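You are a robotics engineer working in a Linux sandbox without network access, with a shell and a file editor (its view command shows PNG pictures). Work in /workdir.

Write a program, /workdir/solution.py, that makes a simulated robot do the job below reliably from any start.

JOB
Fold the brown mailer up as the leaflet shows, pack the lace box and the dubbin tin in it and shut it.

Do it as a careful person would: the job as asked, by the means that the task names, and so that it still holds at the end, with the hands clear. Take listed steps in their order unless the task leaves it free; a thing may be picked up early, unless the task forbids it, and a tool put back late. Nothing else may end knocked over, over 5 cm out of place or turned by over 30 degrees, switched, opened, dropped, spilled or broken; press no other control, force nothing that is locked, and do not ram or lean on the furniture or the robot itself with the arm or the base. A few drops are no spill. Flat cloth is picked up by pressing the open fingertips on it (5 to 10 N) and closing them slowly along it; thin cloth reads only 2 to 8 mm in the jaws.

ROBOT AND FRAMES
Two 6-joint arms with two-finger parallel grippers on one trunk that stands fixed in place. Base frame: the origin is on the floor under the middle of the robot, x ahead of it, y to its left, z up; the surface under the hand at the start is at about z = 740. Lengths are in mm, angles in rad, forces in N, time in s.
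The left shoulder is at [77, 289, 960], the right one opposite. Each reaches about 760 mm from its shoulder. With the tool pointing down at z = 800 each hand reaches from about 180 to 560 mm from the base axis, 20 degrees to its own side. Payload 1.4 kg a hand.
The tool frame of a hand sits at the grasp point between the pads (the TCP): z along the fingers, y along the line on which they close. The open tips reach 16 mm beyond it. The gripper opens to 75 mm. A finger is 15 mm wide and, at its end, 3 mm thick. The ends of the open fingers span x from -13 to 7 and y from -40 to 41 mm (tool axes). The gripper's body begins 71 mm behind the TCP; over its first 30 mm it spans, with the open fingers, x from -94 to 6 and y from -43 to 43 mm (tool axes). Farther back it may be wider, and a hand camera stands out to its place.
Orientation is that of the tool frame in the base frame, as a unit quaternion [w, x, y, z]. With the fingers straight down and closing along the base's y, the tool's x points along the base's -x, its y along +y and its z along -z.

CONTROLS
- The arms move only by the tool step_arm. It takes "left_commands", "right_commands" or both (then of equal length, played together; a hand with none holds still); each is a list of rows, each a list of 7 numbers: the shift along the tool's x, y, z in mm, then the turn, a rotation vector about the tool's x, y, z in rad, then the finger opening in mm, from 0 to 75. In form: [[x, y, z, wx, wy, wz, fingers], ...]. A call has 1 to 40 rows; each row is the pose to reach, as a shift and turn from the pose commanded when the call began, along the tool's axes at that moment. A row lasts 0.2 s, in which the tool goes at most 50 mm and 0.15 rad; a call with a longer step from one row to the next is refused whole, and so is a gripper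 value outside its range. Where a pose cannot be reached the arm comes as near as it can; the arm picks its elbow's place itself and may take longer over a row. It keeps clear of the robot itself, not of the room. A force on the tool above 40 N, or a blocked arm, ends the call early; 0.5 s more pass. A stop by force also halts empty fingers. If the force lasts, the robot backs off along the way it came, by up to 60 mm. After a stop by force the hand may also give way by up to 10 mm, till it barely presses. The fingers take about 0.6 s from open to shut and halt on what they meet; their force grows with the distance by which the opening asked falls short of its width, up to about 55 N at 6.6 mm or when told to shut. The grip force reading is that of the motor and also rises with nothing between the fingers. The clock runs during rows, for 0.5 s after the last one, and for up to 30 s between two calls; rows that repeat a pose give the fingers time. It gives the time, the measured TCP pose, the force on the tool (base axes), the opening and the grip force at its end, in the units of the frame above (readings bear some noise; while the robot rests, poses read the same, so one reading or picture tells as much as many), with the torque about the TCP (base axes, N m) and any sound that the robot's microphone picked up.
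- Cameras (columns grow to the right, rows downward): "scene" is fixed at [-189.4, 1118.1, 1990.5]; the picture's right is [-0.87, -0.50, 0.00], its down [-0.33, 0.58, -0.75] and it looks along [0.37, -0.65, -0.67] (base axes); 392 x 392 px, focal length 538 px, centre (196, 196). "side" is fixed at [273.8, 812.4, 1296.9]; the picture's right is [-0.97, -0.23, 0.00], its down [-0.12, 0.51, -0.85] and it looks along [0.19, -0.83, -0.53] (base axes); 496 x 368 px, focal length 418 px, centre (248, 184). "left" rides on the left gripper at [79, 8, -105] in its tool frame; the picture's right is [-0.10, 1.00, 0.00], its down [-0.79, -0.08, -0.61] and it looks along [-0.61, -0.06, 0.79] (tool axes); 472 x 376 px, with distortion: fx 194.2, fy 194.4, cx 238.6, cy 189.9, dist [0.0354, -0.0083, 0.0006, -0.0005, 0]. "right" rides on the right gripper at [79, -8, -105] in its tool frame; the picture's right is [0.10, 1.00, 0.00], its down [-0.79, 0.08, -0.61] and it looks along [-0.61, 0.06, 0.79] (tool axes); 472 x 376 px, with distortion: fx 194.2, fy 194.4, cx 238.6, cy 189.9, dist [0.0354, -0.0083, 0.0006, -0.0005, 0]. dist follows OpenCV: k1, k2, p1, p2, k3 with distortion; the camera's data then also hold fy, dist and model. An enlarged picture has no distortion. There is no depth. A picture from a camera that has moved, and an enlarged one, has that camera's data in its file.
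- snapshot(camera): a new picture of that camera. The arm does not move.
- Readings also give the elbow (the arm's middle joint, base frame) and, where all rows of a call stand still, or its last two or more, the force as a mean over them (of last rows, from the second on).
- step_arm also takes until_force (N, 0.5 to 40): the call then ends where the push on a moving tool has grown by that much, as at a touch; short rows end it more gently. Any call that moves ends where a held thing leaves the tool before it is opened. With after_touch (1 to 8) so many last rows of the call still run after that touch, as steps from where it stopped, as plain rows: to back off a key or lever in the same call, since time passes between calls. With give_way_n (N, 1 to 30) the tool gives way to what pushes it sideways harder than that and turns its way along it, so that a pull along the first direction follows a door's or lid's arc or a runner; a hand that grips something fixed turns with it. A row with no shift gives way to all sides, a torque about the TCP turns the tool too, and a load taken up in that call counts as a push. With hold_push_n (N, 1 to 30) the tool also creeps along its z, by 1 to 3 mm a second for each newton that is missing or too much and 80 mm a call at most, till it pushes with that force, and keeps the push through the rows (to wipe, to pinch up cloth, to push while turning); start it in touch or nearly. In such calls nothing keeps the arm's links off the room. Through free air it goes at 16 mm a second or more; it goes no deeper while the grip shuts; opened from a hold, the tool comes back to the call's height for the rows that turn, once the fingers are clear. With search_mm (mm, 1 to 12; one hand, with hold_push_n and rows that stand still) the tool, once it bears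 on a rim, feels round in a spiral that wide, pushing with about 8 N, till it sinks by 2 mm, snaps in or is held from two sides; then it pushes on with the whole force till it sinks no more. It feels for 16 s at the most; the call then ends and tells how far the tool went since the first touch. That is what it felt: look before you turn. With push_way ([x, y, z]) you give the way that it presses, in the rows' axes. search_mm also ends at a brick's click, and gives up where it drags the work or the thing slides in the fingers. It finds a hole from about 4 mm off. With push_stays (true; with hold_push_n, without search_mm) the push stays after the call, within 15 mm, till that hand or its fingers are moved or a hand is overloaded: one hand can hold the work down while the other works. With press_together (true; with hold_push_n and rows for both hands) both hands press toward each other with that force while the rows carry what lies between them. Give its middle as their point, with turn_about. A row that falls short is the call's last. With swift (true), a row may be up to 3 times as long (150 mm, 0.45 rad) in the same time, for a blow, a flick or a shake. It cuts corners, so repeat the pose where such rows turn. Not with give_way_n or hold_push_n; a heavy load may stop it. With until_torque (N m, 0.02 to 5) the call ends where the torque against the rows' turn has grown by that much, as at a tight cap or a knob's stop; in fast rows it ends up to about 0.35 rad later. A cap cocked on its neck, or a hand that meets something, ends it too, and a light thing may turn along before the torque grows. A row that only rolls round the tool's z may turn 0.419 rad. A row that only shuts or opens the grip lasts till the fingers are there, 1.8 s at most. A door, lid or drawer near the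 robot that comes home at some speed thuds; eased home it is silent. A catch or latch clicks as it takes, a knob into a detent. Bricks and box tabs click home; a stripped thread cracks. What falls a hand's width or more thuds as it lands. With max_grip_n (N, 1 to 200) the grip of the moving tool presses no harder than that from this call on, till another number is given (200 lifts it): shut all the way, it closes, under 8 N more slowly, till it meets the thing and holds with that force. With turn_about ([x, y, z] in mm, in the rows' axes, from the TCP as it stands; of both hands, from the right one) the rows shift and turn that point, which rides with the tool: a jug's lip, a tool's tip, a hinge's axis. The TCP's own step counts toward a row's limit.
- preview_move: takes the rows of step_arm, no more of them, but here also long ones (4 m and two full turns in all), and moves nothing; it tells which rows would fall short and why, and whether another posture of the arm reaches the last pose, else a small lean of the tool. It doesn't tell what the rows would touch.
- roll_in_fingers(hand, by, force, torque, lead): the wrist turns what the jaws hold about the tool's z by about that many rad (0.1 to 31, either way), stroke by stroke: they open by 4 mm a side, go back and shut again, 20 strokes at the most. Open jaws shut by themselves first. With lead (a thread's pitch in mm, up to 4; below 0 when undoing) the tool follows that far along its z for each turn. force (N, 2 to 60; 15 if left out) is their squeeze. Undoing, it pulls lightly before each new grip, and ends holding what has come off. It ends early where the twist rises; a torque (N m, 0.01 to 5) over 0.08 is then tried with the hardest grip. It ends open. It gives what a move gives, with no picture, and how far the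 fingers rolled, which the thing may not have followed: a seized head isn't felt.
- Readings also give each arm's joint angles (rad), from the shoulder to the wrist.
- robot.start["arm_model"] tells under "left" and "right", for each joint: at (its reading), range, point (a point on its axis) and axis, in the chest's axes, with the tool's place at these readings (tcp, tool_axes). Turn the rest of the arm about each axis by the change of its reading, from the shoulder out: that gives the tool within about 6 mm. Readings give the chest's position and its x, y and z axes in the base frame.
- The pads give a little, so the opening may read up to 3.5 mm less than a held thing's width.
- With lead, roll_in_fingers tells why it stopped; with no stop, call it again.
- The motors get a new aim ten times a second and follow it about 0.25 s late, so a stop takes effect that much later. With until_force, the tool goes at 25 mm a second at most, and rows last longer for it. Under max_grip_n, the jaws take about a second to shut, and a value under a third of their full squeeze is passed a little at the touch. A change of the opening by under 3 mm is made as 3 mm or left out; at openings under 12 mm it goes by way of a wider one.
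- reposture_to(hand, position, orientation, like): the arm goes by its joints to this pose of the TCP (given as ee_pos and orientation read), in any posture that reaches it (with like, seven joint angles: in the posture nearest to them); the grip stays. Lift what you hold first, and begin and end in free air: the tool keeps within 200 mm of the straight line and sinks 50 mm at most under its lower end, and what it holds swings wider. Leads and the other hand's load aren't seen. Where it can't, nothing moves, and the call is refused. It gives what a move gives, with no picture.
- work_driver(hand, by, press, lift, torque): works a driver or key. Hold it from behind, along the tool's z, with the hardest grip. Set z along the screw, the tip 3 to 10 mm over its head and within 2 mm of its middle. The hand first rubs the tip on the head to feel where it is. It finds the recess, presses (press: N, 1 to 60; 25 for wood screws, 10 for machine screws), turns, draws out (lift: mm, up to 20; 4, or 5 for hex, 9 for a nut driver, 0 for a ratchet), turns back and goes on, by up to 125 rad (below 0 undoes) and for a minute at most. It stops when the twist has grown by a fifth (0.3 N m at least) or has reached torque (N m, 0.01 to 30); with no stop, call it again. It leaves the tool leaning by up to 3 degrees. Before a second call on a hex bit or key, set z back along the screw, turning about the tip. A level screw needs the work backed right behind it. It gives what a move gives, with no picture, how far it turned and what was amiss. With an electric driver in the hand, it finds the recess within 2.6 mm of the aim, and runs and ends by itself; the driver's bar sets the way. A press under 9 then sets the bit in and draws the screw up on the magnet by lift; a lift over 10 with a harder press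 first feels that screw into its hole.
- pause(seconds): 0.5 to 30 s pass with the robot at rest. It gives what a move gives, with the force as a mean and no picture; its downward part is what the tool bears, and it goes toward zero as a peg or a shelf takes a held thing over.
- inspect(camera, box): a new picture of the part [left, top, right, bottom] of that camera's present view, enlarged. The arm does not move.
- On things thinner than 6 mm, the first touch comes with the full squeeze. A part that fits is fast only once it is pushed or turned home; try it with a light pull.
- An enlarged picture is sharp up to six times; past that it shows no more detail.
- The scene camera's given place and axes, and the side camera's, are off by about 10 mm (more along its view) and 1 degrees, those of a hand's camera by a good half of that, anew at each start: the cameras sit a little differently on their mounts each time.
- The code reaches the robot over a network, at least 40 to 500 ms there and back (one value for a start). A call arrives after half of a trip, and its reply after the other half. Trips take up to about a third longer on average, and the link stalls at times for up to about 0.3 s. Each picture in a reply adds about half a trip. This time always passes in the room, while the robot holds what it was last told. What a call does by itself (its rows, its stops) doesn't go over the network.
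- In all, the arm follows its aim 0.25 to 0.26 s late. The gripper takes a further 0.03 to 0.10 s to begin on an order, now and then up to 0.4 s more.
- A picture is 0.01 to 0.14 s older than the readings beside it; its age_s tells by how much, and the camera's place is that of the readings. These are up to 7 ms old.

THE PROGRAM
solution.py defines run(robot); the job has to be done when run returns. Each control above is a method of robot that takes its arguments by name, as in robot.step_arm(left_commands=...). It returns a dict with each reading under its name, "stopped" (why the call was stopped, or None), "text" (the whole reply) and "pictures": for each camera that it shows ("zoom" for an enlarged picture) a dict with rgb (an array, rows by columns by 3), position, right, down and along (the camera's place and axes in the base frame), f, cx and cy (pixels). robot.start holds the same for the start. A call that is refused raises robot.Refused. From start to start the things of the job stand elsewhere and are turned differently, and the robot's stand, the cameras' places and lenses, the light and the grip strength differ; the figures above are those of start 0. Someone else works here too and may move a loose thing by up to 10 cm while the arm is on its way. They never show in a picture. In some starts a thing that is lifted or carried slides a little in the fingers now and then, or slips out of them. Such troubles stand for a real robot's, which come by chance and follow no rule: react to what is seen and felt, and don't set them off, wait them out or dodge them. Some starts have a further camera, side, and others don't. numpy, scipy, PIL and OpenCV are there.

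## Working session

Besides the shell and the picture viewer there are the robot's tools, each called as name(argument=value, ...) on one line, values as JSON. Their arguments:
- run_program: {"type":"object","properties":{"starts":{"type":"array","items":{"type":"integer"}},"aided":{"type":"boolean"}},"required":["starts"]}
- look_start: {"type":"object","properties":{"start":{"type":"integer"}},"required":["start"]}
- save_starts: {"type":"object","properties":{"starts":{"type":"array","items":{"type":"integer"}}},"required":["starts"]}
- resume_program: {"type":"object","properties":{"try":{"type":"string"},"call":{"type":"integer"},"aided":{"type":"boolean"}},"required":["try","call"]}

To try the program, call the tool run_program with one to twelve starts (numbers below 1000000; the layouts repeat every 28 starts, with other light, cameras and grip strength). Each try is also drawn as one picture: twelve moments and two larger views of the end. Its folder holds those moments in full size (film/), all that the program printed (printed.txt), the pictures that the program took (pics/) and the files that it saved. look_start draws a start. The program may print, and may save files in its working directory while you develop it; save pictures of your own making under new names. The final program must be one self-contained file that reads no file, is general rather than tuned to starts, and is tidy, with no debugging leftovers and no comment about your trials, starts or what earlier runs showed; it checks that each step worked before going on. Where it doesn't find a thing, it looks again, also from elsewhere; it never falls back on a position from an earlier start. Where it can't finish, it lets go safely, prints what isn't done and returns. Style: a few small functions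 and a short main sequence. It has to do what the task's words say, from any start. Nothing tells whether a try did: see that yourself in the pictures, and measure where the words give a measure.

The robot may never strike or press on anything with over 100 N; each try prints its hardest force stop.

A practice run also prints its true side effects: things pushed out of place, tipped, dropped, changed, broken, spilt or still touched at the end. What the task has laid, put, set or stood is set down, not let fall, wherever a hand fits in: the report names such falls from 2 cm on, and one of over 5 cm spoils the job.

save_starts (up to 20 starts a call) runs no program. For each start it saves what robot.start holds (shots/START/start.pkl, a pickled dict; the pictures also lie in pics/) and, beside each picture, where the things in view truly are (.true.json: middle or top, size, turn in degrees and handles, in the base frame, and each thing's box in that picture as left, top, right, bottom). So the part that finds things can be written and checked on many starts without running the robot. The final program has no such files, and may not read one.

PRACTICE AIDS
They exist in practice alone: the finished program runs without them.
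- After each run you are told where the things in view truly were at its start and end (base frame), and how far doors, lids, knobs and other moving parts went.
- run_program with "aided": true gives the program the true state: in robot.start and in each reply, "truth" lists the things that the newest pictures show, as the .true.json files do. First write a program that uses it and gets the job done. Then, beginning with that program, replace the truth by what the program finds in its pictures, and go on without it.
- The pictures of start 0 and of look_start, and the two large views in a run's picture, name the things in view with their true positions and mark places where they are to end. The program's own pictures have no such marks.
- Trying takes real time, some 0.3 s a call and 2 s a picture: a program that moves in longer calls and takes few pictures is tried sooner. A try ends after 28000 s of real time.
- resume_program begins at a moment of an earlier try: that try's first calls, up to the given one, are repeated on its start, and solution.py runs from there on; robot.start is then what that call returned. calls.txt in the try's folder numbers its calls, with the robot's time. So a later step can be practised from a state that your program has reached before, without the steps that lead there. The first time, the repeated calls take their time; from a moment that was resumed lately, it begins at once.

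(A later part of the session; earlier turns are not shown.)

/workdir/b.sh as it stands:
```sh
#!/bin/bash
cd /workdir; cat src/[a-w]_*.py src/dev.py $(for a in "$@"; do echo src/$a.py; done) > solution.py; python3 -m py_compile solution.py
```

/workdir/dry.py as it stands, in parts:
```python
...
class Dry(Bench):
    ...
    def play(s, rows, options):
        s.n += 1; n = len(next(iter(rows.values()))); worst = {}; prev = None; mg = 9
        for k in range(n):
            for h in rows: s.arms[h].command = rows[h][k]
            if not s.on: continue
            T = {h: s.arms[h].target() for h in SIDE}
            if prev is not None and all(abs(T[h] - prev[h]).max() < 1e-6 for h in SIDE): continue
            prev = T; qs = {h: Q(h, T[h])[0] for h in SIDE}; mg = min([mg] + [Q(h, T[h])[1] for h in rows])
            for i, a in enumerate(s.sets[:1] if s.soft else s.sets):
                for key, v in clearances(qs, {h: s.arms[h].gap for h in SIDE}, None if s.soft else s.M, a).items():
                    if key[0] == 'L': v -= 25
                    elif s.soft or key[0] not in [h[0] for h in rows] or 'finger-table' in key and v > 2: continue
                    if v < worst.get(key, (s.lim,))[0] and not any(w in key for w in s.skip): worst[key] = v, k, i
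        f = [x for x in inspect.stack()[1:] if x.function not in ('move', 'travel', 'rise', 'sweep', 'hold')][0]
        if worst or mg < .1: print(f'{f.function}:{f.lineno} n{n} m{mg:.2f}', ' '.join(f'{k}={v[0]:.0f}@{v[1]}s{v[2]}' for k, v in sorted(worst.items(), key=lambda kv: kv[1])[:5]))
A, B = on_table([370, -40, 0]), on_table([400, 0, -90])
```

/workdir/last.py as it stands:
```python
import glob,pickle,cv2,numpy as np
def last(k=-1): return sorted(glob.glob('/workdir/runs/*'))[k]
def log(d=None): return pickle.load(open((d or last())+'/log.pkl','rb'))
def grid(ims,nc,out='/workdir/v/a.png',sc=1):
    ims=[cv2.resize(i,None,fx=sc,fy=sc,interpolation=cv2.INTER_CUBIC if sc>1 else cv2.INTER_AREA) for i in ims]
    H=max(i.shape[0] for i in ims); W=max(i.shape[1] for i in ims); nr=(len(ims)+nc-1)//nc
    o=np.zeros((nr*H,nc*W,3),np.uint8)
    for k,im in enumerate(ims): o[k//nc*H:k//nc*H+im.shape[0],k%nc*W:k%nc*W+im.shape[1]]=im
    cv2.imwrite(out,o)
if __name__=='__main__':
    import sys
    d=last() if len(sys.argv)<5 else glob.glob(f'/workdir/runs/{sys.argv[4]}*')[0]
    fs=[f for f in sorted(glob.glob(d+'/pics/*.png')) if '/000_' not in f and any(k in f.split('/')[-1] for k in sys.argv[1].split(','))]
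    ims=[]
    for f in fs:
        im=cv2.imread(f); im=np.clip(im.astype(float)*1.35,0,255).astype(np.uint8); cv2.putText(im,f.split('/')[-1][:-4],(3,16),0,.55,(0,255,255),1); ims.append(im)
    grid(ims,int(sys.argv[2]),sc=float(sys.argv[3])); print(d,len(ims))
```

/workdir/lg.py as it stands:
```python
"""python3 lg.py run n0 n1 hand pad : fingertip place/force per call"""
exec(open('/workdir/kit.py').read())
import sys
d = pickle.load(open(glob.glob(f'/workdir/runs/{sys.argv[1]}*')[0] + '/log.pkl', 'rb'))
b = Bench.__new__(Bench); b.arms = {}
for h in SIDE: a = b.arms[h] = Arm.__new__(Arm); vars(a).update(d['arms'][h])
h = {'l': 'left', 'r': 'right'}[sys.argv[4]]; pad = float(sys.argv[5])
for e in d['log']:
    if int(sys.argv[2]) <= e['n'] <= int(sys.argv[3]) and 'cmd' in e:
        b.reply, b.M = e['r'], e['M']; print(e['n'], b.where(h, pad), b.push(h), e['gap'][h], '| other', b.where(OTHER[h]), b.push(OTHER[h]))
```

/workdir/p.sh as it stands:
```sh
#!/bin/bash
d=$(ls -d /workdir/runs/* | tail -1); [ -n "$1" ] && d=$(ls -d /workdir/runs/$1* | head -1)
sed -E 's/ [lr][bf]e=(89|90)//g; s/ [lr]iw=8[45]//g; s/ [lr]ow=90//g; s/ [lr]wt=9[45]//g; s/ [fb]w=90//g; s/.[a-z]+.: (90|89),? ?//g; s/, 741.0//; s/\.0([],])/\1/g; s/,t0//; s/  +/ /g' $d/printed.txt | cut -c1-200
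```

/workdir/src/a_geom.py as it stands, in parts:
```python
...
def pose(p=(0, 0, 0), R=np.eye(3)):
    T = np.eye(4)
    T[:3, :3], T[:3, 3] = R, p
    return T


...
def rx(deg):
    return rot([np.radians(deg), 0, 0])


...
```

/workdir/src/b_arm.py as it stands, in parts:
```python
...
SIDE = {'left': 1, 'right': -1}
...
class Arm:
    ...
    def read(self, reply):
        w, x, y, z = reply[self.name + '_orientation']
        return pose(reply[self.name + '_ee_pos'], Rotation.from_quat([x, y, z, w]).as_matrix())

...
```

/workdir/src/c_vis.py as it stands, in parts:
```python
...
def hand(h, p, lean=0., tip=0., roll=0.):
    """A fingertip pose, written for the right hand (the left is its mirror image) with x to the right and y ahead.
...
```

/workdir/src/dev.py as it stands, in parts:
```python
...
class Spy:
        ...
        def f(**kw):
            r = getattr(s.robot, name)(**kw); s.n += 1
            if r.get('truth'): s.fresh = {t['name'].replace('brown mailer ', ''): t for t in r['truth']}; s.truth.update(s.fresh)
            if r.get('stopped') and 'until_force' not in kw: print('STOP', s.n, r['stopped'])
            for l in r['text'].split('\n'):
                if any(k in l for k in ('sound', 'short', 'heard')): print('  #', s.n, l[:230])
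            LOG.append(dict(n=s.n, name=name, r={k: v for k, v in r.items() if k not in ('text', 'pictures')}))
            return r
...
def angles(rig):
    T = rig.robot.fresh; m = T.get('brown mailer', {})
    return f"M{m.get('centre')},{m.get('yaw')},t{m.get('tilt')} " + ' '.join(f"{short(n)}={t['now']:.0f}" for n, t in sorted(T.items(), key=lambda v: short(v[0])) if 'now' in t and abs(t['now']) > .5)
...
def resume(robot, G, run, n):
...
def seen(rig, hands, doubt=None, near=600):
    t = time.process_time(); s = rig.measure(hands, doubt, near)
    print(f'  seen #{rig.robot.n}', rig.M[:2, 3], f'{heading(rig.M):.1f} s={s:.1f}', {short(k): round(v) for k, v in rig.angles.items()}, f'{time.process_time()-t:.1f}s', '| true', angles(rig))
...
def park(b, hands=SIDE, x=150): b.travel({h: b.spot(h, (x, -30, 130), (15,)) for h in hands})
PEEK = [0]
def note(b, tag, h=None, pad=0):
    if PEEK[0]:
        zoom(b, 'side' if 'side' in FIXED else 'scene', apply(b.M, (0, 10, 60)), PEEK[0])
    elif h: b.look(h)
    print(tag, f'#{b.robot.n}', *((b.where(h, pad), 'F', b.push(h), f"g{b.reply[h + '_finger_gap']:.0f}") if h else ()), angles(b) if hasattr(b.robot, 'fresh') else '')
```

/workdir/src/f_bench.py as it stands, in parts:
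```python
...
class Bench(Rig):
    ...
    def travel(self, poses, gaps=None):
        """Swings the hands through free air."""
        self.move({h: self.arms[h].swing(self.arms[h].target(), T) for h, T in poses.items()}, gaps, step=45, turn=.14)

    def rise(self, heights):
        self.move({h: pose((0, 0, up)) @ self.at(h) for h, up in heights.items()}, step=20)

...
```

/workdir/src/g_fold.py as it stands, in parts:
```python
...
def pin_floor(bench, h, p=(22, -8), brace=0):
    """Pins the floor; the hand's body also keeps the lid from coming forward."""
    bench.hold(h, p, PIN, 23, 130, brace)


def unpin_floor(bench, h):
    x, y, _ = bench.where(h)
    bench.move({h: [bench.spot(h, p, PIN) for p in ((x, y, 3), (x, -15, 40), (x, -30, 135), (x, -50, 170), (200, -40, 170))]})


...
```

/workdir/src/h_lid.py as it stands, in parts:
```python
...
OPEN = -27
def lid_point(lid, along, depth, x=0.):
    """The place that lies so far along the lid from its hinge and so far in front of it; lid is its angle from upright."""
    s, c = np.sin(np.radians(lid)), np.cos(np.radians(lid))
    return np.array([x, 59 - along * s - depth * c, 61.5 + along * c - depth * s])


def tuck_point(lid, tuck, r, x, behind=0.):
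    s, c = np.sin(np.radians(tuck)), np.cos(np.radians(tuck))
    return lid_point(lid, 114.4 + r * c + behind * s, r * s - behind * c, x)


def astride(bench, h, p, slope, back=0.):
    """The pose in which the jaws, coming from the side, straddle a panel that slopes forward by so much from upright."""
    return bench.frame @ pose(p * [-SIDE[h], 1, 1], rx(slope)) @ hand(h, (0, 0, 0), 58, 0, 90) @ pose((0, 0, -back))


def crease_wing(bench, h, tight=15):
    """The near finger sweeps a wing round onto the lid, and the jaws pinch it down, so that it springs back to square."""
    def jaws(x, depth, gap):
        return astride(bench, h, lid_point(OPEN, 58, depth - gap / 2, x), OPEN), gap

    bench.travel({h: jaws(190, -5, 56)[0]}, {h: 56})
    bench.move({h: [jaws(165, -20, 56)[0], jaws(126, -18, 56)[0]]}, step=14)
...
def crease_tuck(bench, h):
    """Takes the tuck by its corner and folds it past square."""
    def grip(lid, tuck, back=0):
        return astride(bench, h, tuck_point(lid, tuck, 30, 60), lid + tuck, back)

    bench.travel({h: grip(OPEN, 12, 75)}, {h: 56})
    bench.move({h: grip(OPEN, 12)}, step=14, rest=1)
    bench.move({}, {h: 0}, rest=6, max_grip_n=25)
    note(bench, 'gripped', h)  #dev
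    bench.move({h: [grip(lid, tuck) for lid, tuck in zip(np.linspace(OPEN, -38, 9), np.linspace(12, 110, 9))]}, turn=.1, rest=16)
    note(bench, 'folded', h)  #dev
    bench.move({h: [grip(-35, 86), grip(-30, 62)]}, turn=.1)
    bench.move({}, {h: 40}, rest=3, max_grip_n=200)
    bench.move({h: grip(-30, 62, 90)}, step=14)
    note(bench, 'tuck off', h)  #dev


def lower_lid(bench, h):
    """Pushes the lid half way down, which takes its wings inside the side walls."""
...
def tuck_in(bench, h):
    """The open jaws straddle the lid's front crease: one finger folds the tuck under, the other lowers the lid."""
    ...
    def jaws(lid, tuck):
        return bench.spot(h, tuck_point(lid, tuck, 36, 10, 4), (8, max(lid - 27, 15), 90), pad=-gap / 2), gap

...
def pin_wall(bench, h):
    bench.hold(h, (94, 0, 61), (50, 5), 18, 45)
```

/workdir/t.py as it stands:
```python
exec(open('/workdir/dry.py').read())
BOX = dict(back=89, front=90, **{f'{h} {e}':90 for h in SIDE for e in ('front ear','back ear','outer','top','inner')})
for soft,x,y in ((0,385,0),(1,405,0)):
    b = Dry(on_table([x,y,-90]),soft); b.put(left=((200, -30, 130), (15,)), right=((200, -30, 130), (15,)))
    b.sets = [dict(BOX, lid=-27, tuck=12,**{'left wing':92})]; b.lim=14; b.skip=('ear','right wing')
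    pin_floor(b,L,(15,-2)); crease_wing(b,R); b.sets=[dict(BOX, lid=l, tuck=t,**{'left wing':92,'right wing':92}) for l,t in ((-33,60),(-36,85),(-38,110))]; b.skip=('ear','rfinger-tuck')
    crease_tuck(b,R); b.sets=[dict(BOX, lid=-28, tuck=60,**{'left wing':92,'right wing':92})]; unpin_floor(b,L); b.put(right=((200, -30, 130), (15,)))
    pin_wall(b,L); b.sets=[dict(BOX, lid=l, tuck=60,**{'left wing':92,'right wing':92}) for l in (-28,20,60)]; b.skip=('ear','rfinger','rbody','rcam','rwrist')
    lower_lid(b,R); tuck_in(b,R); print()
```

```bash
cd /workdir; python3 - <<'E'
s=open('src/h_lid.py').read()
s=s.replace('''def astride(bench, h, p, slope, back=0.):
    """The pose in which the jaws, coming from the side, straddle a panel that slopes forward by so much from upright."""
    return bench.frame @ pose(p * [-SIDE[h], 1, 1], rx(slope)) @ hand(h, (0, 0, 0), 58, 0, 90) @ pose((0, 0, -back))
''','''def astride(bench, h, p, slope, back=0., pad=0.):
    """The pose in which the jaws, coming from the side, straddle a panel that slopes forward by so much from upright."""
    return bench.frame @ pose(p * [-SIDE[h], 1, 1], rx(slope)) @ hand(h, (0, 0, 0), 60, 0, 90) @ pose((0, -pad * SIDE[h], -back))
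''')
s=s.replace('''        return astride(bench, h, lid_point(OPEN, 58, depth - gap / 2, x), OPEN), gap

    bench.travel({h: jaws(190, -5, 56)[0]}, {h: 56})''','''        return astride(bench, h, lid_point(OPEN, 58, depth, x), np.interp(x, (60, 110, 170), (-24, -14, -2)), pad=-gap / 2), gap

    bench.travel({h: jaws(190, -5, 56)[0]}, {h: 56})''')
open('src/h_lid.py','w').write(s)
E
sed -i 's/for soft,x,y in ((0,385,0),(1,405,0))/for soft,x,y in ((0,380,0),(1,395,0))/' t.py; python3 t.py
```

```text
pin_floor:91 n6 m0.86 lbody-left wing=5@3s0 lfinger-lid=11@5s0
pin_floor:91 n3 m1.20 lbody-left wing=6@0s0 lfinger-lid=7@2s0 lbody-lid=11@2s0
pin_floor:91 n1 m1.22 lbody-left wing=6@0s0 lfinger-lid=7@0s0 lbody-lid=11@0s0
pin_floor:91 n1 m1.22 lbody-left wing=6@0s0 lfinger-lid=7@0s0 lbody-lid=11@0s0
pin_floor:91 n1 m1.22 lbody-left wing=6@0s0 lfinger-lid=7@0s0 lbody-lid=11@0s0
pin_floor:91 n1 m1.22 lbody-left wing=6@0s0 lfinger-lid=7@0s0 lbody-lid=11@0s0
pin_floor:91 n1 m1.22 lbody-left wing=6@0s0 lfinger-lid=7@0s0 lbody-lid=11@0s0
pin_floor:91 n1 m1.22 lbody-left wing=6@0s0 lfinger-lid=7@0s0 lbody-lid=11@0s0
pin_floor:91 n1 m1.22 lbody-left wing=6@0s0 lfinger-lid=7@0s0 lbody-lid=11@0s0
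pin_floor:91 n1 m1.22 lbody-left wing=6@0s0 lfinger-lid=7@0s0 lbody-lid=11@0s0
pin_floor:91 n1 m1.22 lbody-left wing=6@0s0 lfinger-lid=7@0s0 lbody-lid=11@0s0
pin_floor:91 n1 m1.22 lbody-left wing=6@0s0 lfinger-lid=7@0s0 lbody-lid=11@0s0
lead:50 n3 m0.45 rfinger-lid=13@2s0
lead:50 n2 m0.45 rfinger-lid=-1@1s0 rfinger-tuck=1@1s0
lead:50 n3 m0.44 rfinger-lid=-1@0s0 rfinger-tuck=-1@2s0 rbody-tuck=11@2s0
crease_wing:32 n24 m0.44 rfinger-tuck=-1@1s0 rfinger-lid=-1@0s0 rbody-tuck=11@0s0
crease_wing:34 n2 m0.44 rfinger-lid=5@1s0 rfinger-tuck=5@1s0 rbody-tuck=14@0s0
crease_wing:35 n10 m0.36 rfinger-lid=2@0s0 rfinger-tuck=4@0s0Traceback (most recent call last):
  File "/workdir/t.py", line 7, in <module>
    crease_tuck(b,R); b.sets=[dict(BOX, lid=-28, tuck=60,**{'left wing':92,'right wing':92})]; unpin_floor(b,L); b.put(right=((200, -30, 130), (15,)))
    ~~~~~~~~~~~^^^^^
  File "/workdir/src/h_lid.py", line 44, in crease_tuck
    bench.travel({h: grip(OPEN, 12, 75)}, {h: 56})
    ~~~~~~~~~~~~^^^^^^^^^^^^^^^^^^^^^^^^^^^^^^^^^^
  File "/workdir/src/f_bench.py", line 30, in travel
    self.move({h: self.arms[h].swing(self.arms[h].target(), T) for h, T in poses.items()}, gaps, step=45, turn=.14)
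    ~~~~~~~~~^^^^^^^^^^^^^^^^^^^^^^^^^^^^^^^^^^^^^^^^^^^^^^^^^^^^^^^^^^^^^^^^^^^^^^^^^^^^^^^^^^^^^^^^^^^^^^^^^^^^^^
  File "/workdir/src/b_arm.py", line 147, in move
    rows[h] = [arm.aim(T) for T in path] or [arm.command]
               ~~~~~~~^^^
  File "/workdir/src/b_arm.py", line 95, in aim
    raise Failed(f'the {self.name} hand cannot reach {np.round(T[:3, 3])} {np.round(q, 2)}')
Failed: the right hand cannot reach [ 513. -155.  934.] [ 0.   0.9  0.8  1.5  0.5 -1.5]
```

```bash
cd /workdir; python3 - <<'E'
s=open('src/h_lid.py').read()
s=s.replace("np.interp(x, (60, 110, 170), (-24, -14, -2))","np.interp(x, (78, 110, 170), (-28, -16, -2))")
s=s.replace("lid + tuck, back)","max(lid + tuck, back / 8 - 5), back)")
open('src/h_lid.py','w').write(s)
s=open('dry.py').read()
s=s.replace("if worst or mg < .1: print(","if (worst or mg < .1) and (f.function, f.lineno, tuple(worst)) != getattr(s, 'was', 0): print(").replace("[:5]))\n","[:5]))\n        s.was = f.function, f.lineno, tuple(worst)\n")
open('dry.py','w').write(s)
E
python3 t.py
```

```text
pin_floor:91 n6 m0.86 lbody-left wing=5@3s0 lfinger-lid=11@5s0
pin_floor:91 n3 m1.20 lbody-left wing=6@0s0 lfinger-lid=7@2s0 lbody-lid=11@2s0
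lead:50 n2 m0.33 rfinger-lid=3@1s0 rfinger-tuck=5@1s0
lead:50 n3 m0.38 rfinger-lid=1@0s0 rfinger-tuck=1@0s0 rbody-tuck=11@2s0
crease_wing:32 n24 m0.41 rfinger-tuck=-1@1s0 rfinger-lid=-1@1s0 rbody-tuck=10@0s0
crease_wing:34 n2 m0.40 rfinger-lid=8@1s0 rfinger-tuck=9@1s0 rbody-tuck=13@0s0
crease_wing:35 n10 m0.36 rfinger-lid=5@0s0 rfinger-tuck=7@0s0
crease_tuck:48 n32 m0.33 rfinger-right wing=-1@15s2
crease_tuck:50 n8 m0.48 rfinger-right wing=-1@0s1
crease_tuck:51 n4 m0.68 rfinger-right wing=11@0s2
crease_tuck:52 n7 m0.53 rfinger-right wing=14@0s1
unpin_floor:96 n16 m0.69 lbody-left wing=5@1s0 lfinger-lid=8@0s0 lbody-lid=12@0s0
pin_wall:91 n3 m0.71 lfinger-left top=12@2s0 lfinger-left outer=12@2s0
```

```bash
cd /workdir; python3 - <<'E'
s=open('src/h_lid.py').read()
s=s.replace("tuck_point(lid, tuck, 30, 60)","tuck_point(lid, tuck, 28, 63)").replace("np.linspace(12, 110, 9)","np.linspace(12, 108, 9)")
open('src/h_lid.py','w').write(s)
E
cat > src/x12.py <<'E'
BOX = dict(back=89, front=90, **{f'{h} {e}': 90 for h in SIDE for e in ('front ear', 'back ear', 'outer', 'top', 'inner')})
def main(robot, G):
    b, M = resume(robot, G, '053', 383); b.angles.update(BOX)
    unpin_floor(b, R); seen(b, (L, R), {'lid': 6})
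    pin_floor(b, R, (15, -2)); note(b, 'pinned', R)
    crease_wing(b, L); b.angles['left wing'] = 90
    unpin_floor(b, R); seen(b, (L, R), {'lid': 6, 'left wing': 11})
    pin_floor(b, L, (15, -2)); note(b, 'pinned', L)
    crease_wing(b, R); PEEK[0] = 170; crease_tuck(b, R); b.angles.update({'right wing': 90, 'tuck': 58})
    unpin_floor(b, L); park(b, x=200); seen(b, (L, R), {'lid': 6, 'left wing': 11, 'right wing': 11, 'tuck': 11})
E
./b.sh x12
```

```text
(no output)
```

resume_program(try="053_start0", call=383, aided=true)

```text
start 0: the program ran to its end; ended at 683 s after 90 calls; force stops 0; side effects: none; picture: runs/056_start0/film.png
truly, at the start (base frame, mm): brown mailer middle [411.0, -49.0, 741.0], turned -98.0 degrees; lace box middle [647.0, -268.0, 748.0], turned -96.0 degrees; brown mailer inside top [415.0, -50.0, 743.0], turned -98.0 degrees; dubbin tin middle [428.0, 370.0, 749.0], turned 167.0 degrees; brown mailer left front ear middle [340.0, 84.0, 741.0], turned to -0.0 degrees (shut 90.0, open 0.0); brown mailer left wall top middle [435.0, 114.0, 741.0], turned to 0.0 degrees (shut 90.0, open 0.0); brown mailer left outer wall middle [430.0, 80.0, 741.0], turned to -0.0 degrees (shut 90.0, open 0.0); brown mailer left inner wall middle [440.0, 148.0, 741.0], turned to 0.0 degrees (shut 90.0, open 0.0); brown mailer front wall middle [322.0, -36.0, 741.0], turned to 0.0 degrees (shut 90.0, open 0.0); brown mailer left back ear middle [517.0, 58.0, 741.0], turned to 0.0 degrees (shut 90.0, open 0.0); brown mailer back wall middle [501.0, -62.0, 741.0], turned to -0.0 degrees (shut 90.0, open 0.0); brown mailer right front ear middle [305.0, -156.0, 741.0], turned to -0.0 degrees (shut 90.0, open 0.0); brown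 mailer right inner wall middle [382.0, -246.0, 741.0], turned to 0.0 degrees (shut 90.0, open 0.0); brown mailer left lid wing middle [605.0, 34.0, 741.0], turned to 0.0 degrees (shut 90.0, open 0.0); brown mailer right outer wall middle [392.0, -178.0, 741.0], turned to -0.0 degrees (shut 90.0, open 0.0); brown mailer right wall top middle [387.0, -212.0, 741.0], turned to 0.0 degrees (shut 90.0, open 0.0)
truly, at the end (base frame, mm): brown mailer middle [387.0, -17.0, 741.0], turned -91.0 degrees; lace box middle [647.0, -268.0, 748.0], turned -96.0 degrees; brown mailer inside top [391.0, -17.0, 743.0], turned -91.0 degrees; dubbin tin middle [428.0, 370.0, 749.0], turned 167.0 degrees; brown mailer left wall top middle [387.0, 79.0, 804.0], turned to 94.7 degrees (shut 90.0, open 0.0); brown mailer right wall top middle [386.0, -112.0, 804.0], turned to 94.5 degrees (shut 90.0, open 0.0); brown mailer left lid wing middle [454.0, 69.0, 867.0], turned to 93.0 degrees (shut 90.0, open 0.0); brown mailer left outer wall middle [387.0, 82.0, 773.0], turned to 89.6 degrees (shut 90.0, open 0.0); brown mailer right lid wing middle [452.0, -103.0, 867.0], turned to 92.2 degrees (shut 90.0, open 0.0); brown mailer right outer wall middle [386.0, -115.0, 773.0], turned to 89.6 degrees (shut 90.0, open 0.0); brown mailer left inner wall middle [387.0, 75.0, 773.0], turned to 84.7 degrees (shut 90.0, open 0.0); brown mailer right inner wall middle [386.0, -108.0, 773.0], turned to 84.8 degrees (shut 90.0, open 0.0); brown mailer left back ear middle [420.0, 78.0, 772.0], turned to 89.5 degrees (shut 90.0, open 0.0); brown mailer right back ear middle [419.0, -112.0, 772.0], turned to 89.5 degrees (shut 90.0, open 0.0); brown mailer front wall middle [328.0, -16.0, 773.0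], turned to 90.4 degrees (shut 90.0, open 0.0); brown mailer lid middle [473.0, -17.0, 855.0], turned to -27.4 degrees (shut 90.0, open 0.0)
truly, parts that move: brown mailer left front ear turns from 90 (shut) to 0 (open) degrees: -0 at the start, -0 to -0 on the way, -0 at the end; brown mailer left wall top turns from 90 (shut) to 0 (open) degrees: 0 at the start, 0 to 94.7 on the way, 94.7 at the end; brown mailer left outer wall turns from 90 (shut) to 0 (open) degrees: -0 at the start, -0 to 89.6 on the way, 89.6 at the end; brown mailer left inner wall turns from 90 (shut) to 0 (open) degrees: 0 at the start, 0 to 84.7 on the way, 84.7 at the end; brown mailer front wall turns from 90 (shut) to 0 (open) degrees: 0 at the start, 0 to 90.5 on the way, 90.4 at the end; brown mailer left back ear turns from 90 (shut) to 0 (open) degrees: 0 at the start, 0 to 89.5 on the way, 89.5 at the end; brown mailer back wall turns from 90 (shut) to 0 (open) degrees: -0 at the start, -0 to 91 on the way, 89.4 at the end; brown mailer right front ear turns from 90 (shut) to 0 (open) degrees: -0 at the start, -0 to -0 on the way, -0 at the end
 l=-29 liw=85 llw=93 low=90 lwt=95 riw=85 rlw=1 row=90 rwt=95 tf=10
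pinned #435 [14.2 -3.2  3.4] F [ -1.4   1.  -23.5] g0 M[386.0, -17.0, 741.0],-91.0,t0 bw=90 fw=90 l=-29 liw=85 llw=93 low=90 lwt=95 riw=85 rlw=1 row=90 rwt=95 tf=10
lead lag[-3.   9.3  7. ] #441 [122.1 104.6 109.9] F [-4.6 -2.6  0.8] g56 M[387.0, -17.0, 741.0],-90.0,t0 bw=91 fw=90 l=-24 liw=85 llw=93 low=90 lwt=95 riw=85 rlw=29 row=90 rwt=95 tf=10
lead lag[-3.   9.3  7. ] #443 [110.5  93.2 115.6] F [-3.5 -2.6  1. ] g55 M[387.0, -17.0, 741.0],-90.0,t0 bw=91 fw=90 l=-19 liw=85 llw=93 low=90 lwt=95 riw=85 rlw=42 row=90 rwt=95 tf=10
lead lag[-3.   9.3  7. ] #445 [ 94.   82.4 119.8] F [-2.9  0.9  0.1] g56 M[387.0, -17.0, 741.0],-90.0,t0 bw=91 fw=90 l=-19 liw=85 llw=93 low=90 lwt=95 riw=85 rlw=77 row=90 rwt=95 tf=10
lead lag[1.7 6.1 1.1] #449 [ 77.6  80.9 115.4] F [-1.1  1.7 -0.7] g56 M[387.0, -17.0, 741.0],-90.0,t0 bw=90 fw=90 l=-30 liw=85 llw=93 low=90 lwt=95 riw=85 rlw=104 row=90 rwt=95 tf=10
lead lag[0.6 7.3 3. ] #452 [ 69.9  74.4 118.3] F [-2.4 -1.9  0.6] g40 M[387.0, -17.0, 741.0],-90.0,t0 bw=90 fw=90 l=-28 liw=85 llw=93 low=90 lwt=95 riw=85 rlw=113 row=90 rwt=95 tf=10
lead lag[0.6 7.3 3. ] #454 [ 53.8  76.2 118.1] F [-1.8 -2.4 -0.5] g34 M[387.0, -17.0, 741.0],-90.0,t0 bw=90 fw=90 l=-27 liw=85 llw=93 low=90 lwt=95 riw=85 rlw=136 row=90 rwt=95 tf=10
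pinched #456 [ 56.4  82.  116.6] F [0.3 0.5 0.2] g15 M[387.0, -17.0, 741.0],-91.0,t0 bw=91 fw=90 l=-24 liw=85 llw=93 low=90 lwt=95 riw=85 rlw=159 row=90 rwt=95 tf=10
wing off #459 [192.1  78.  126.5] F [-0.7 -1.8 -0.1] g48 M[387.0, -17.0, 741.0],-91.0,t0 bw=91 fw=90 l=-29 liw=85 llw=93 low=90 lwt=95 riw=85 rlw=92 row=90 rwt=95 tf=10
gripped #463 [ 67.9 116.4 193.8] F [-0.2  1.4 -0.1] g2 M[387.0, -17.0, 741.0],-91.0,t0 bw=90 fw=90 l=-25 liw=85 llw=93 low=90 lwt=95 riw=85 rlw=92 row=90 rwt=95 tf=19
folded #465 [ 67.9 103.1 165.6] F [-2.4  0.9 -1.9] g2 M[387.0, -17.0, 741.0],-91.0,t0 bw=89 fw=90 l=-33 liw=85 llw=93 low=90 lwt=95 riw=85 rlw=92 row=90 rwt=95 tf=103
tuck off #469 [146.3  76.9 218.7] F [ 0.2 -0.1  1.9] g40 M[387.0, -17.0, 741.0],-91.0,t0 bw=89 fw=90 l=-27 liw=85 llw=93 low=90 lwt=95 riw=85 rlw=92 row=90 rwt=94 tf=58
  seen #473 [383.9  -6.1] -89.3 s=0.8 {'f': 90, 't': 58, 'b': 89, 'l': -28, 'lfe': 90, 'lbe': 90, 'rfe': 90, 'rbe': 90, 'ri': 90, 'ro': 90, 'rt': 90, 'li': 90, 'lo': 90, 'lt': 90, 'lw': 95, 'rw': 94} 0.8s | true M[387.0, -17.0, 741.0],-91.0,t0 fw=90 l=-27 liw=85 llw=93 low=90 lwt=95 rbe=90 riw=85 rlw=92 row=90 rwt=94 tf=58
```

```bash
cd /workdir; tail -4 runs/056_start0/calls.txt | cut -c1-150
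cat > src/x13.py <<'E'
def main(robot, G):
    b, M = resume(robot, G, '056', 471); seen(b, (L, R), {'lid': 6, 'left wing': 11, 'right wing': 11, 'tuck': 11})
    pin_wall(b, L); note(b, 'pinned', L); PEEK[0] = 150
    lower_lid(b, R); tuck_in(b, R); b.rise({L: 60}); park(b, x=200); note(b, 'end')
E
./b.sh x13
```

```text
470 678.8 s step_arm
471 682.8 s step_arm
472 682.9 s snapshot
473 683.0 s snapshot
```

resume_program(try="056_start0", call=471, aided=true)

```text
start 0: the program ran to its end; ended at 749 s after 67 calls; force stops 0; side effects: none; picture: runs/057_start0/film.png
truly, at the start (base frame, mm): brown mailer middle [411.0, -49.0, 741.0], turned -98.0 degrees; lace box middle [647.0, -268.0, 748.0], turned -96.0 degrees; brown mailer inside top [415.0, -50.0, 743.0], turned -98.0 degrees; dubbin tin middle [428.0, 370.0, 749.0], turned 167.0 degrees; brown mailer left front ear middle [340.0, 84.0, 741.0], turned to -0.0 degrees (shut 90.0, open 0.0); brown mailer left wall top middle [435.0, 114.0, 741.0], turned to 0.0 degrees (shut 90.0, open 0.0); brown mailer left outer wall middle [430.0, 80.0, 741.0], turned to -0.0 degrees (shut 90.0, open 0.0); brown mailer left inner wall middle [440.0, 148.0, 741.0], turned to 0.0 degrees (shut 90.0, open 0.0); brown mailer front wall middle [322.0, -36.0, 741.0], turned to 0.0 degrees (shut 90.0, open 0.0); brown mailer left back ear middle [517.0, 58.0, 741.0], turned to 0.0 degrees (shut 90.0, open 0.0); brown mailer back wall middle [501.0, -62.0, 741.0], turned to -0.0 degrees (shut 90.0, open 0.0); brown mailer right front ear middle [305.0, -156.0, 741.0], turned to -0.0 degrees (shut 90.0, open 0.0); brown mailer right inner wall middle [382.0, -246.0, 741.0], turned to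 0.0 degrees (shut 90.0, open 0.0); brown mailer left lid wing middle [605.0, 34.0, 741.0], turned to 0.0 degrees (shut 90.0, open 0.0); brown mailer right outer wall middle [392.0, -178.0, 741.0], turned to -0.0 degrees (shut 90.0, open 0.0); brown mailer right wall top middle [387.0, -212.0, 741.0], turned to 0.0 degrees (shut 90.0, open 0.0)
truly, at the end (base frame, mm): brown mailer middle [445.0, -15.0, 741.0], turned -84.0 degrees; lace box middle [647.0, -268.0, 748.0], turned -96.0 degrees; brown mailer inside top [449.0, -15.0, 743.0], turned -84.0 degrees; dubbin tin middle [428.0, 370.0, 749.0], turned 167.0 degrees; brown mailer left lid wing middle [441.0, 71.0, 839.0], turned to 92.8 degrees (shut 90.0, open 0.0); brown mailer left wall top middle [434.0, 79.0, 804.0], turned to 94.1 degrees (shut 90.0, open 0.0); brown mailer right lid wing middle [460.0, -100.0, 839.0], turned to 92.1 degrees (shut 90.0, open 0.0); brown mailer right wall top middle [455.0, -110.0, 804.0], turned to 94.5 degrees (shut 90.0, open 0.0); brown mailer left outer wall middle [434.0, 83.0, 773.0], turned to 89.6 degrees (shut 90.0, open 0.0); brown mailer left inner wall middle [434.0, 75.0, 773.0], turned to 85.2 degrees (shut 90.0, open 0.0); brown mailer right outer wall middle [456.0, -113.0, 773.0], turned to 89.6 degrees (shut 90.0, open 0.0); brown mailer right inner wall middle [455.0, -106.0, 773.0], turned to 84.8 degrees (shut 90.0, open 0.0); brown mailer tuck flap middle [410.0, -19.0, 898.0], turned to 57.9 degrees (shut 90.0, open 0.0); brown mailer right back ear middle [487.0, -106.0, 771.0], turned to 89.5 degrees (shut 90.0, open 0.0); brown mailer lid middle [470.0, -13.0, 852.0], turned to 33.3 degrees (shut 90.0, open 0.0); brown mailer front wall middle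 [386.0, -22.0, 773.0], turned to 90.4 degrees (shut 90.0, open 0.0)
truly, parts that move: brown mailer left front ear turns from 90 (shut) to 0 (open) degrees: -0 at the start, -0 to -0 on the way, -0 at the end; brown mailer left wall top turns from 90 (shut) to 0 (open) degrees: 0 at the start, 0 to 94.7 on the way, 94.1 at the end; brown mailer left outer wall turns from 90 (shut) to 0 (open) degrees: -0 at the start, -0 to 90.2 on the way, 89.6 at the end; brown mailer left inner wall turns from 90 (shut) to 0 (open) degrees: 0 at the start, 0 to 85.2 on the way, 85.2 at the end; brown mailer front wall turns from 90 (shut) to 0 (open) degrees: 0 at the start, 0 to 90.5 on the way, 90.4 at the end; brown mailer left back ear turns from 90 (shut) to 0 (open) degrees: 0 at the start, 0 to 89.7 on the way, 89.5 at the end; brown mailer back wall turns from 90 (shut) to 0 (open) degrees: -0 at the start, -0 to 91.2 on the way, 91.2 at the end; brown mailer right front ear turns from 90 (shut) to 0 (open) degrees: -0 at the start, -0 to 89.5 on the way, 89.5 at the end
e=90 liw=85 llw=93 low=90 lwt=94 rlw=92 row=90 rwt=94 tf=58
lead lag[ 2.1  5.7 -2.8] #506 [ 10.7 -24.2 166.9] F [-0.1  1.5 -0.8] g46 M[386.0, -17.0, 741.0],-91.0,t0 bw=91 fw=90 l=29 lbe=90 liw=85 llw=93 low=90 lwt=94 riw=85 rlw=92 rwt=94 tf=66
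lead lag[ 2.6  5.8 -4.9] #509 [ 11.  -32.6 149.9] F [ 0.1  3.1 -5.4] g46 M[386.0, -17.0, 741.0],-91.0,t0 bw=89 fw=90 l=38 lbe=90 liw=85 llw=93 low=90 lwt=94 riw=85 rlw=92 rwt=94 tf=67
lead lag[ 2.6  5.8 -4.9] #511 [ 10.4 -28.6 138. ] F [-0.4  1.1 -3.2] g46 M[403.0, -15.0, 741.0],-86.0,t0 bw=90 fw=90 l=46 lbe=90 liw=85 llw=93 low=90 lwt=94 rfe=90 rlw=92 rwt=94 tf=61
lead lag[-0.9  1.9 -5.1] #515 [  9.2 -22.5 124. ] F [ 2.4 -0.7  0.5] g46 M[422.0, -14.0, 741.0],-85.0,t0 fw=90 l=52 lbe=90 liw=85 llw=93 low=90 lwt=94 riw=85 rlw=92 row=90 rwt=94 tf=60
lead lag[-0.9  1.9 -5.1] #517 [ 11.9 -17.2 118.6] F [ 0.   1.4 -1.8] g46 M[431.0, -15.0, 741.0],-85.0,t0 fw=90 l=55 lbe=90 liw=85 llw=93 low=90 lwt=94 riw=85 rlw=92 row=90 rwt=94 tf=60
lead lag[-0.9  1.9 -5.1] #519 [ 10.6 -22.2 106.5] F [ 0.6 -0.6 -0.8] g46 M[433.0, -15.0, 741.0],-84.0,t0 fw=90 l=59 lbe=90 liw=85 llw=93 low=90 lwt=94 riw=85 rlw=92 row=90 rwt=94 tf=60
lead lag[-2.3  0.9 -6.4] #522 [ 10.7 -28.3  95.6] F [ 0.7 -1.5 -1.6] g46 M[434.0, -15.0, 741.0],-84.0,t0 fw=90 l=61 lbe=90 liw=85 llw=93 low=90 lwt=94 riw=85 rlw=92 row=90 rwt=94 tf=60
lead lag[-2.3  0.9 -6.4] #524 [ 10.9 -34.3  85.3] F [ 0.1 -0.2 -1.6] g46 M[435.0, -15.0, 741.0],-84.0,t0 fw=90 l=63 lbe=90 liw=85 llw=93 low=90 lwt=94 riw=85 rlw=92 row=90 rwt=94 tf=61
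turned #526 [ 12.7 -22.9 102.8] F [-1.5  0.8 -1.9] g46 M[436.0, -15.0, 741.0],-84.0,t0 fw=90 l=58 lbe=90 liw=85 llw=93 low=90 lwt=94 riw=85 rlw=92 row=90 rwt=94 tf=61
press 80 0 #529 [ 12.5 -29.4  85.8] F [-0.5  0.1 -0.8] g75 M[445.0, -15.0, 741.0],-84.0,t0 fw=90 l=33 lbe=90 liw=85 llw=93 low=90 lwt=94 rfe=90 riw=85 rlw=92 rwt=94 tf=58
press 90 3 #531 [ 13.3 -33.2  68. ] F [ 0.4 -0.7 -0.7] g75 M[445.0, -15.0, 741.0],-84.0,t0 fw=90 l=33 lbe=90 liw=85 llw=93 low=90 lwt=94 rfe=90 riw=85 rlw=92 rwt=94 tf=58
press 90 12 #533 [ 15.7 -42.1  57.2] F [-0.4 -1.6  0.5] g75 M[445.0, -15.0, 741.0],-84.0,t0 fw=90 l=33 lbe=90 liw=85 llw=93 low=90 lwt=94 rfe=90 riw=85 rlw=92 rwt=94 tf=58
off #535 [ 11.6 -68.4 150.5] F [0.1 0.3 1. ] g75 M[445.0, -15.0, 741.0],-84.0,t0 bw=91 fw=90 l=33 lbe=90 liw=85 llw=93 low=90 lwt=94 rfe=90 rlw=92 rwt=94 tf=58
end #538 M[445.0, -15.0, 741.0],-84.0,t0 l=33 lbe=90 liw=85 llw=93 low=90 lwt=94 rbe=90 riw=85 rlw=92 row=90 rwt=94 tf=58
```

```bash
cd /workdir; ./p.sh | head -14; python3 lg.py 057 476 524 r -23 | cut -c1-150; python3 last.py zoom 4 .7
```

```text
 seen #473 [383.8 -6.3] -89.3 s=0.8 {'t': 58, 'l': -28, 'lw': 95, 'rw': 93} 0.9s | true M[387, -17],-91 l=-27 llw=93 rlw=92
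pinned #485 [95.3 -7.5 60. ] F [ -2.7 -0.6 -16.3] g0 M[387, -17],-90 bw=89 l=-27 llw=93 rlw=92
lid -20 #489 [ 53.7 97.5 148. ] F [-0.1 -2.7 -1.4] g0 M[387, -17],-90 bw=91 l=-15 llw=93 rlw=92 tf=58
lid 0 #491 [ 54.6 67.9 153.3] F [-0.2 -3.5 1. ] g0 M[386, -17, 742],-91 bw=91 l=-1 llw=93 rlw=92 tf=58
lid 15 #493 [ 53.5 43.9 153.4] F [-0.6 -1.7 0.1] g0 M[386, -17],-91 bw=91 l=13 llw=93 rlw=92 tf=58
lid 30 #495 [ 52.4 22.7 145.9] F [-0.6 -2.9 0.2] g0 M[386, -18],-91 l=27 llw=93 rlw=92 tf=58
lid 45 #497 [ 51.1 3.4 133.8] F [ 0.5 -4. -0.9] g0 M[385, -18],-91 l=41 llw=93 rlw=92 tf=58
lid 60 #499 [ 50.1 -13. 116.9] F [-0.4 -4. -0.4] g0 M[385, -18],-91 l=55 llw=93 rlw=92 tf=58
let go #501 [132.5 21.3 157.2] F [0.4 1.4 0.7] g0 M[385, -18],-91 bw=91 l=25 llw=93 rlw=92 tf=58
lead lag[ 2.1 5.7 -2.8] #506 [ 10.7 -24.2 166.9] F [-0.1 1.5 -0.8] g46 M[386, -17],-91 bw=91 l=29 llw=93 rlw=92 tf=66
lead lag[ 2.6 5.8 -4.9] #509 [ 11. -32.6 149.9] F [ 0.1 3.1 -5.4] g46 M[386, -17],-91 bw=89 l=38 llw=93 rlw=92 tf=67
lead lag[ 2.6 5.8 -4.9] #511 [ 10.4 -28.6 138. ] F [-0.4 1.1 -3.2] g46 M[403, -15],-86 l=46 llw=93 rlw=92 tf=61
lead lag[-0.9 1.9 -5.1] #515 [ 9.2 -22.5 124. ] F [ 2.4 -0.7 0.5] g46 M[422, -14],-85 l=52 llw=93 rlw=92 tf=60
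lead lag[-0.9 1.9 -5.1] #517 [ 11.9 -17.2 118.6] F [ 0. 1.4 -1.8] g46 M[431, -15],-85 l=55 llw=93 rlw=92 tf=60
476 [186.2 -33.8 135. ] [-0.3  0.7  0.2] 40 | other [95.  -0.9 64.1] [-0.4  1.  -0.6]
477 [186.2 -33.6 134.9] [-0.8  0.3  0.1] 40 | other [95.  -1.  61.3] [ 0.4 -1.5 -0.4]
478 [186.1 -34.  135. ] [-0.5  1.1 -0.1] 40 | other [95.5 -1.7 60.9] [-0.2  1.3 -3.3]
479 [186.1 -33.7 135. ] [-0.3  0.5  0.2] 40 | other [95.6 -2.4 60.4] [-0.8 -0.2 -4.7]
480 [186.  -33.9 135. ] [0.1 0.9 0.1] 40 | other [95.6 -2.  60.5] [-0.9  0.7 -7. ]
481 [185.9 -33.9 135.1] [ 0.4  0.9 -0. ] 40 | other [95.1 -4.5 60.7] [ -1.1   0.9 -10.2]
482 [185.8 -33.7 135.1] [ 0.5  0.6 -0. ] 40 | other [94.9 -7.  60.6] [ -1.8   0.4 -13.7]
483 [186.  -33.5 135.1] [-0.1  0.1 -0.5] 40 | other [94.7 -7.  61.1] [ -2.3   0.2 -15.4]
484 [186.2 -33.7 135. ] [-0.8  0.5 -0.4] 40 | other [95.3 -7.5 60. ] [ -2.7  -0.6 -16.3]
486 [140.4 127.7 148.2] [ 0.1  2.1 -0.7] 0 | other [95.2 -7.8 60.2] [ -3.    0.3 -17.2]
487 [ 39.2 126.  149.3] [-0.4  1.1  1. ] 0 | other [95.3 -7.5 60. ] [ -2.2  -0.7 -15.9]
488 [ 41.   97.4 167.2] [-0.1 -2.7 -1.4] 0 | other [94.7 -7.6 60. ] [ -2.6  -1.4 -16.1]
490 [ 41.8  67.6 172.4] [-0.2 -3.5  1. ] 0 | other [94.4 -7.8 60.2] [ -1.1  -0.9 -16.3]
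492 [ 40.8  43.5 172.5] [-0.6 -1.7  0.1] 0 | other [94.7 -7.8 60.1] [ -2.5  -1.  -16.4]
494 [ 39.8  22.3 165.1] [-0.6 -2.9  0.2] 0 | other [94.5 -8.4 60.1] [ -1.8   0.4 -16.5]
496 [ 38.6   2.8 153.1] [ 0.5 -4.  -0.9] 0 | other [94.5 -7.7 60.2] [ -1.1  -1.3 -16.1]
498 [ 37.6 -13.5 136.2] [-0.4 -4.  -0.4] 0 | other [94.6 -7.7 60.2] [ -1.9  -1.3 -16.3]
500 [119.6  21.3 176.2] [0.4 1.4 0.7] 0 | other [94.4 -7.9 60.3] [ -1.5  -0.6 -16.7]
502 [ 13.6 -28.3 206.8] [ 0.9 -0.4 -0. ] 46 | other [95.2 -8.  60.2] [ -1.7  -0.3 -17.1]
503 [ 15.  -47.5 162.9] [-0.7  0.  -1.2] 46 | other [95.3 -7.8 60.2] [ -2.2  -0.8 -17.1]
504 [ 12.8 -48.9 161.7] [-1.9  1.2  0.4] 46 | other [94.6 -8.5 60.1] [ -1.3  -0.2 -16.3]
505 [  9.9 -46.5 161.3] [-0.1  1.5 -0.8] 46 | other [94.6 -7.9 60.2] [ -1.7  -1.6 -16.7]
507 [  9.9 -54.3 146.3] [ 0.   1.5 -4.2] 46 | other [95.  -8.2 59.5] [ -2.1  -0.8 -15.5]
508 [ 10.  -54.9 144.4] [ 0.1  3.1 -5.4] 46 | other [94.9 -8.1 59.7] [ -1.4  -1.  -15.8]
510 [  9.3 -50.8 131.9] [-0.4  1.1 -3.2] 46 | other [115.3  -8.9  31. ] [-0.3  0.1 -1.3]
512 [  7.2 -43.5 119.3] [-0.2  1.7 -2.5] 46 | other [117.2  -9.3  28.8] [-0.7  0.1  0.4]
513 [  6.5 -43.6 117.7] [ 1.9  0.2 -1.8] 46 | other [117.2  -9.1  28.8] [-0.5 -0.3  0.8]
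514 [  8.  -44.5 117.2] [ 2.4 -0.7  0.5] 46 | other [117.2  -9.4  28.9] [-0.8  0.4 -0.1]
516 [ 10.5 -39.1 111.6] [ 0.   1.4 -1.8] 46 | other [117.1  -9.   29.1] [-0.6 -0.2 -0.6]
518 [  9.  -42.9  96.4] [ 0.6 -0.6 -0.8] 46 | other [116.8  -9.7  29.1] [ 0.7  1.  -0.1]
520 [  8.3 -45.6  85. ] [ 0.9 -0.4 -3.3] 46 | other [117.1  -9.6  29.1] [-1.1  1.  -1.1]
521 [  8.8 -47.5  83.1] [ 0.7 -1.5 -1.6] 46 | other [117.   -9.5  29. ] [-0.3  0.7 -0.3]
523 [  8.5 -51.8  70.6] [ 0.1 -0.2 -1.6] 46 | other [117.   -9.3  29. ] [0.2 0.2 0.2]
/workdir/runs/057_start0 21
```

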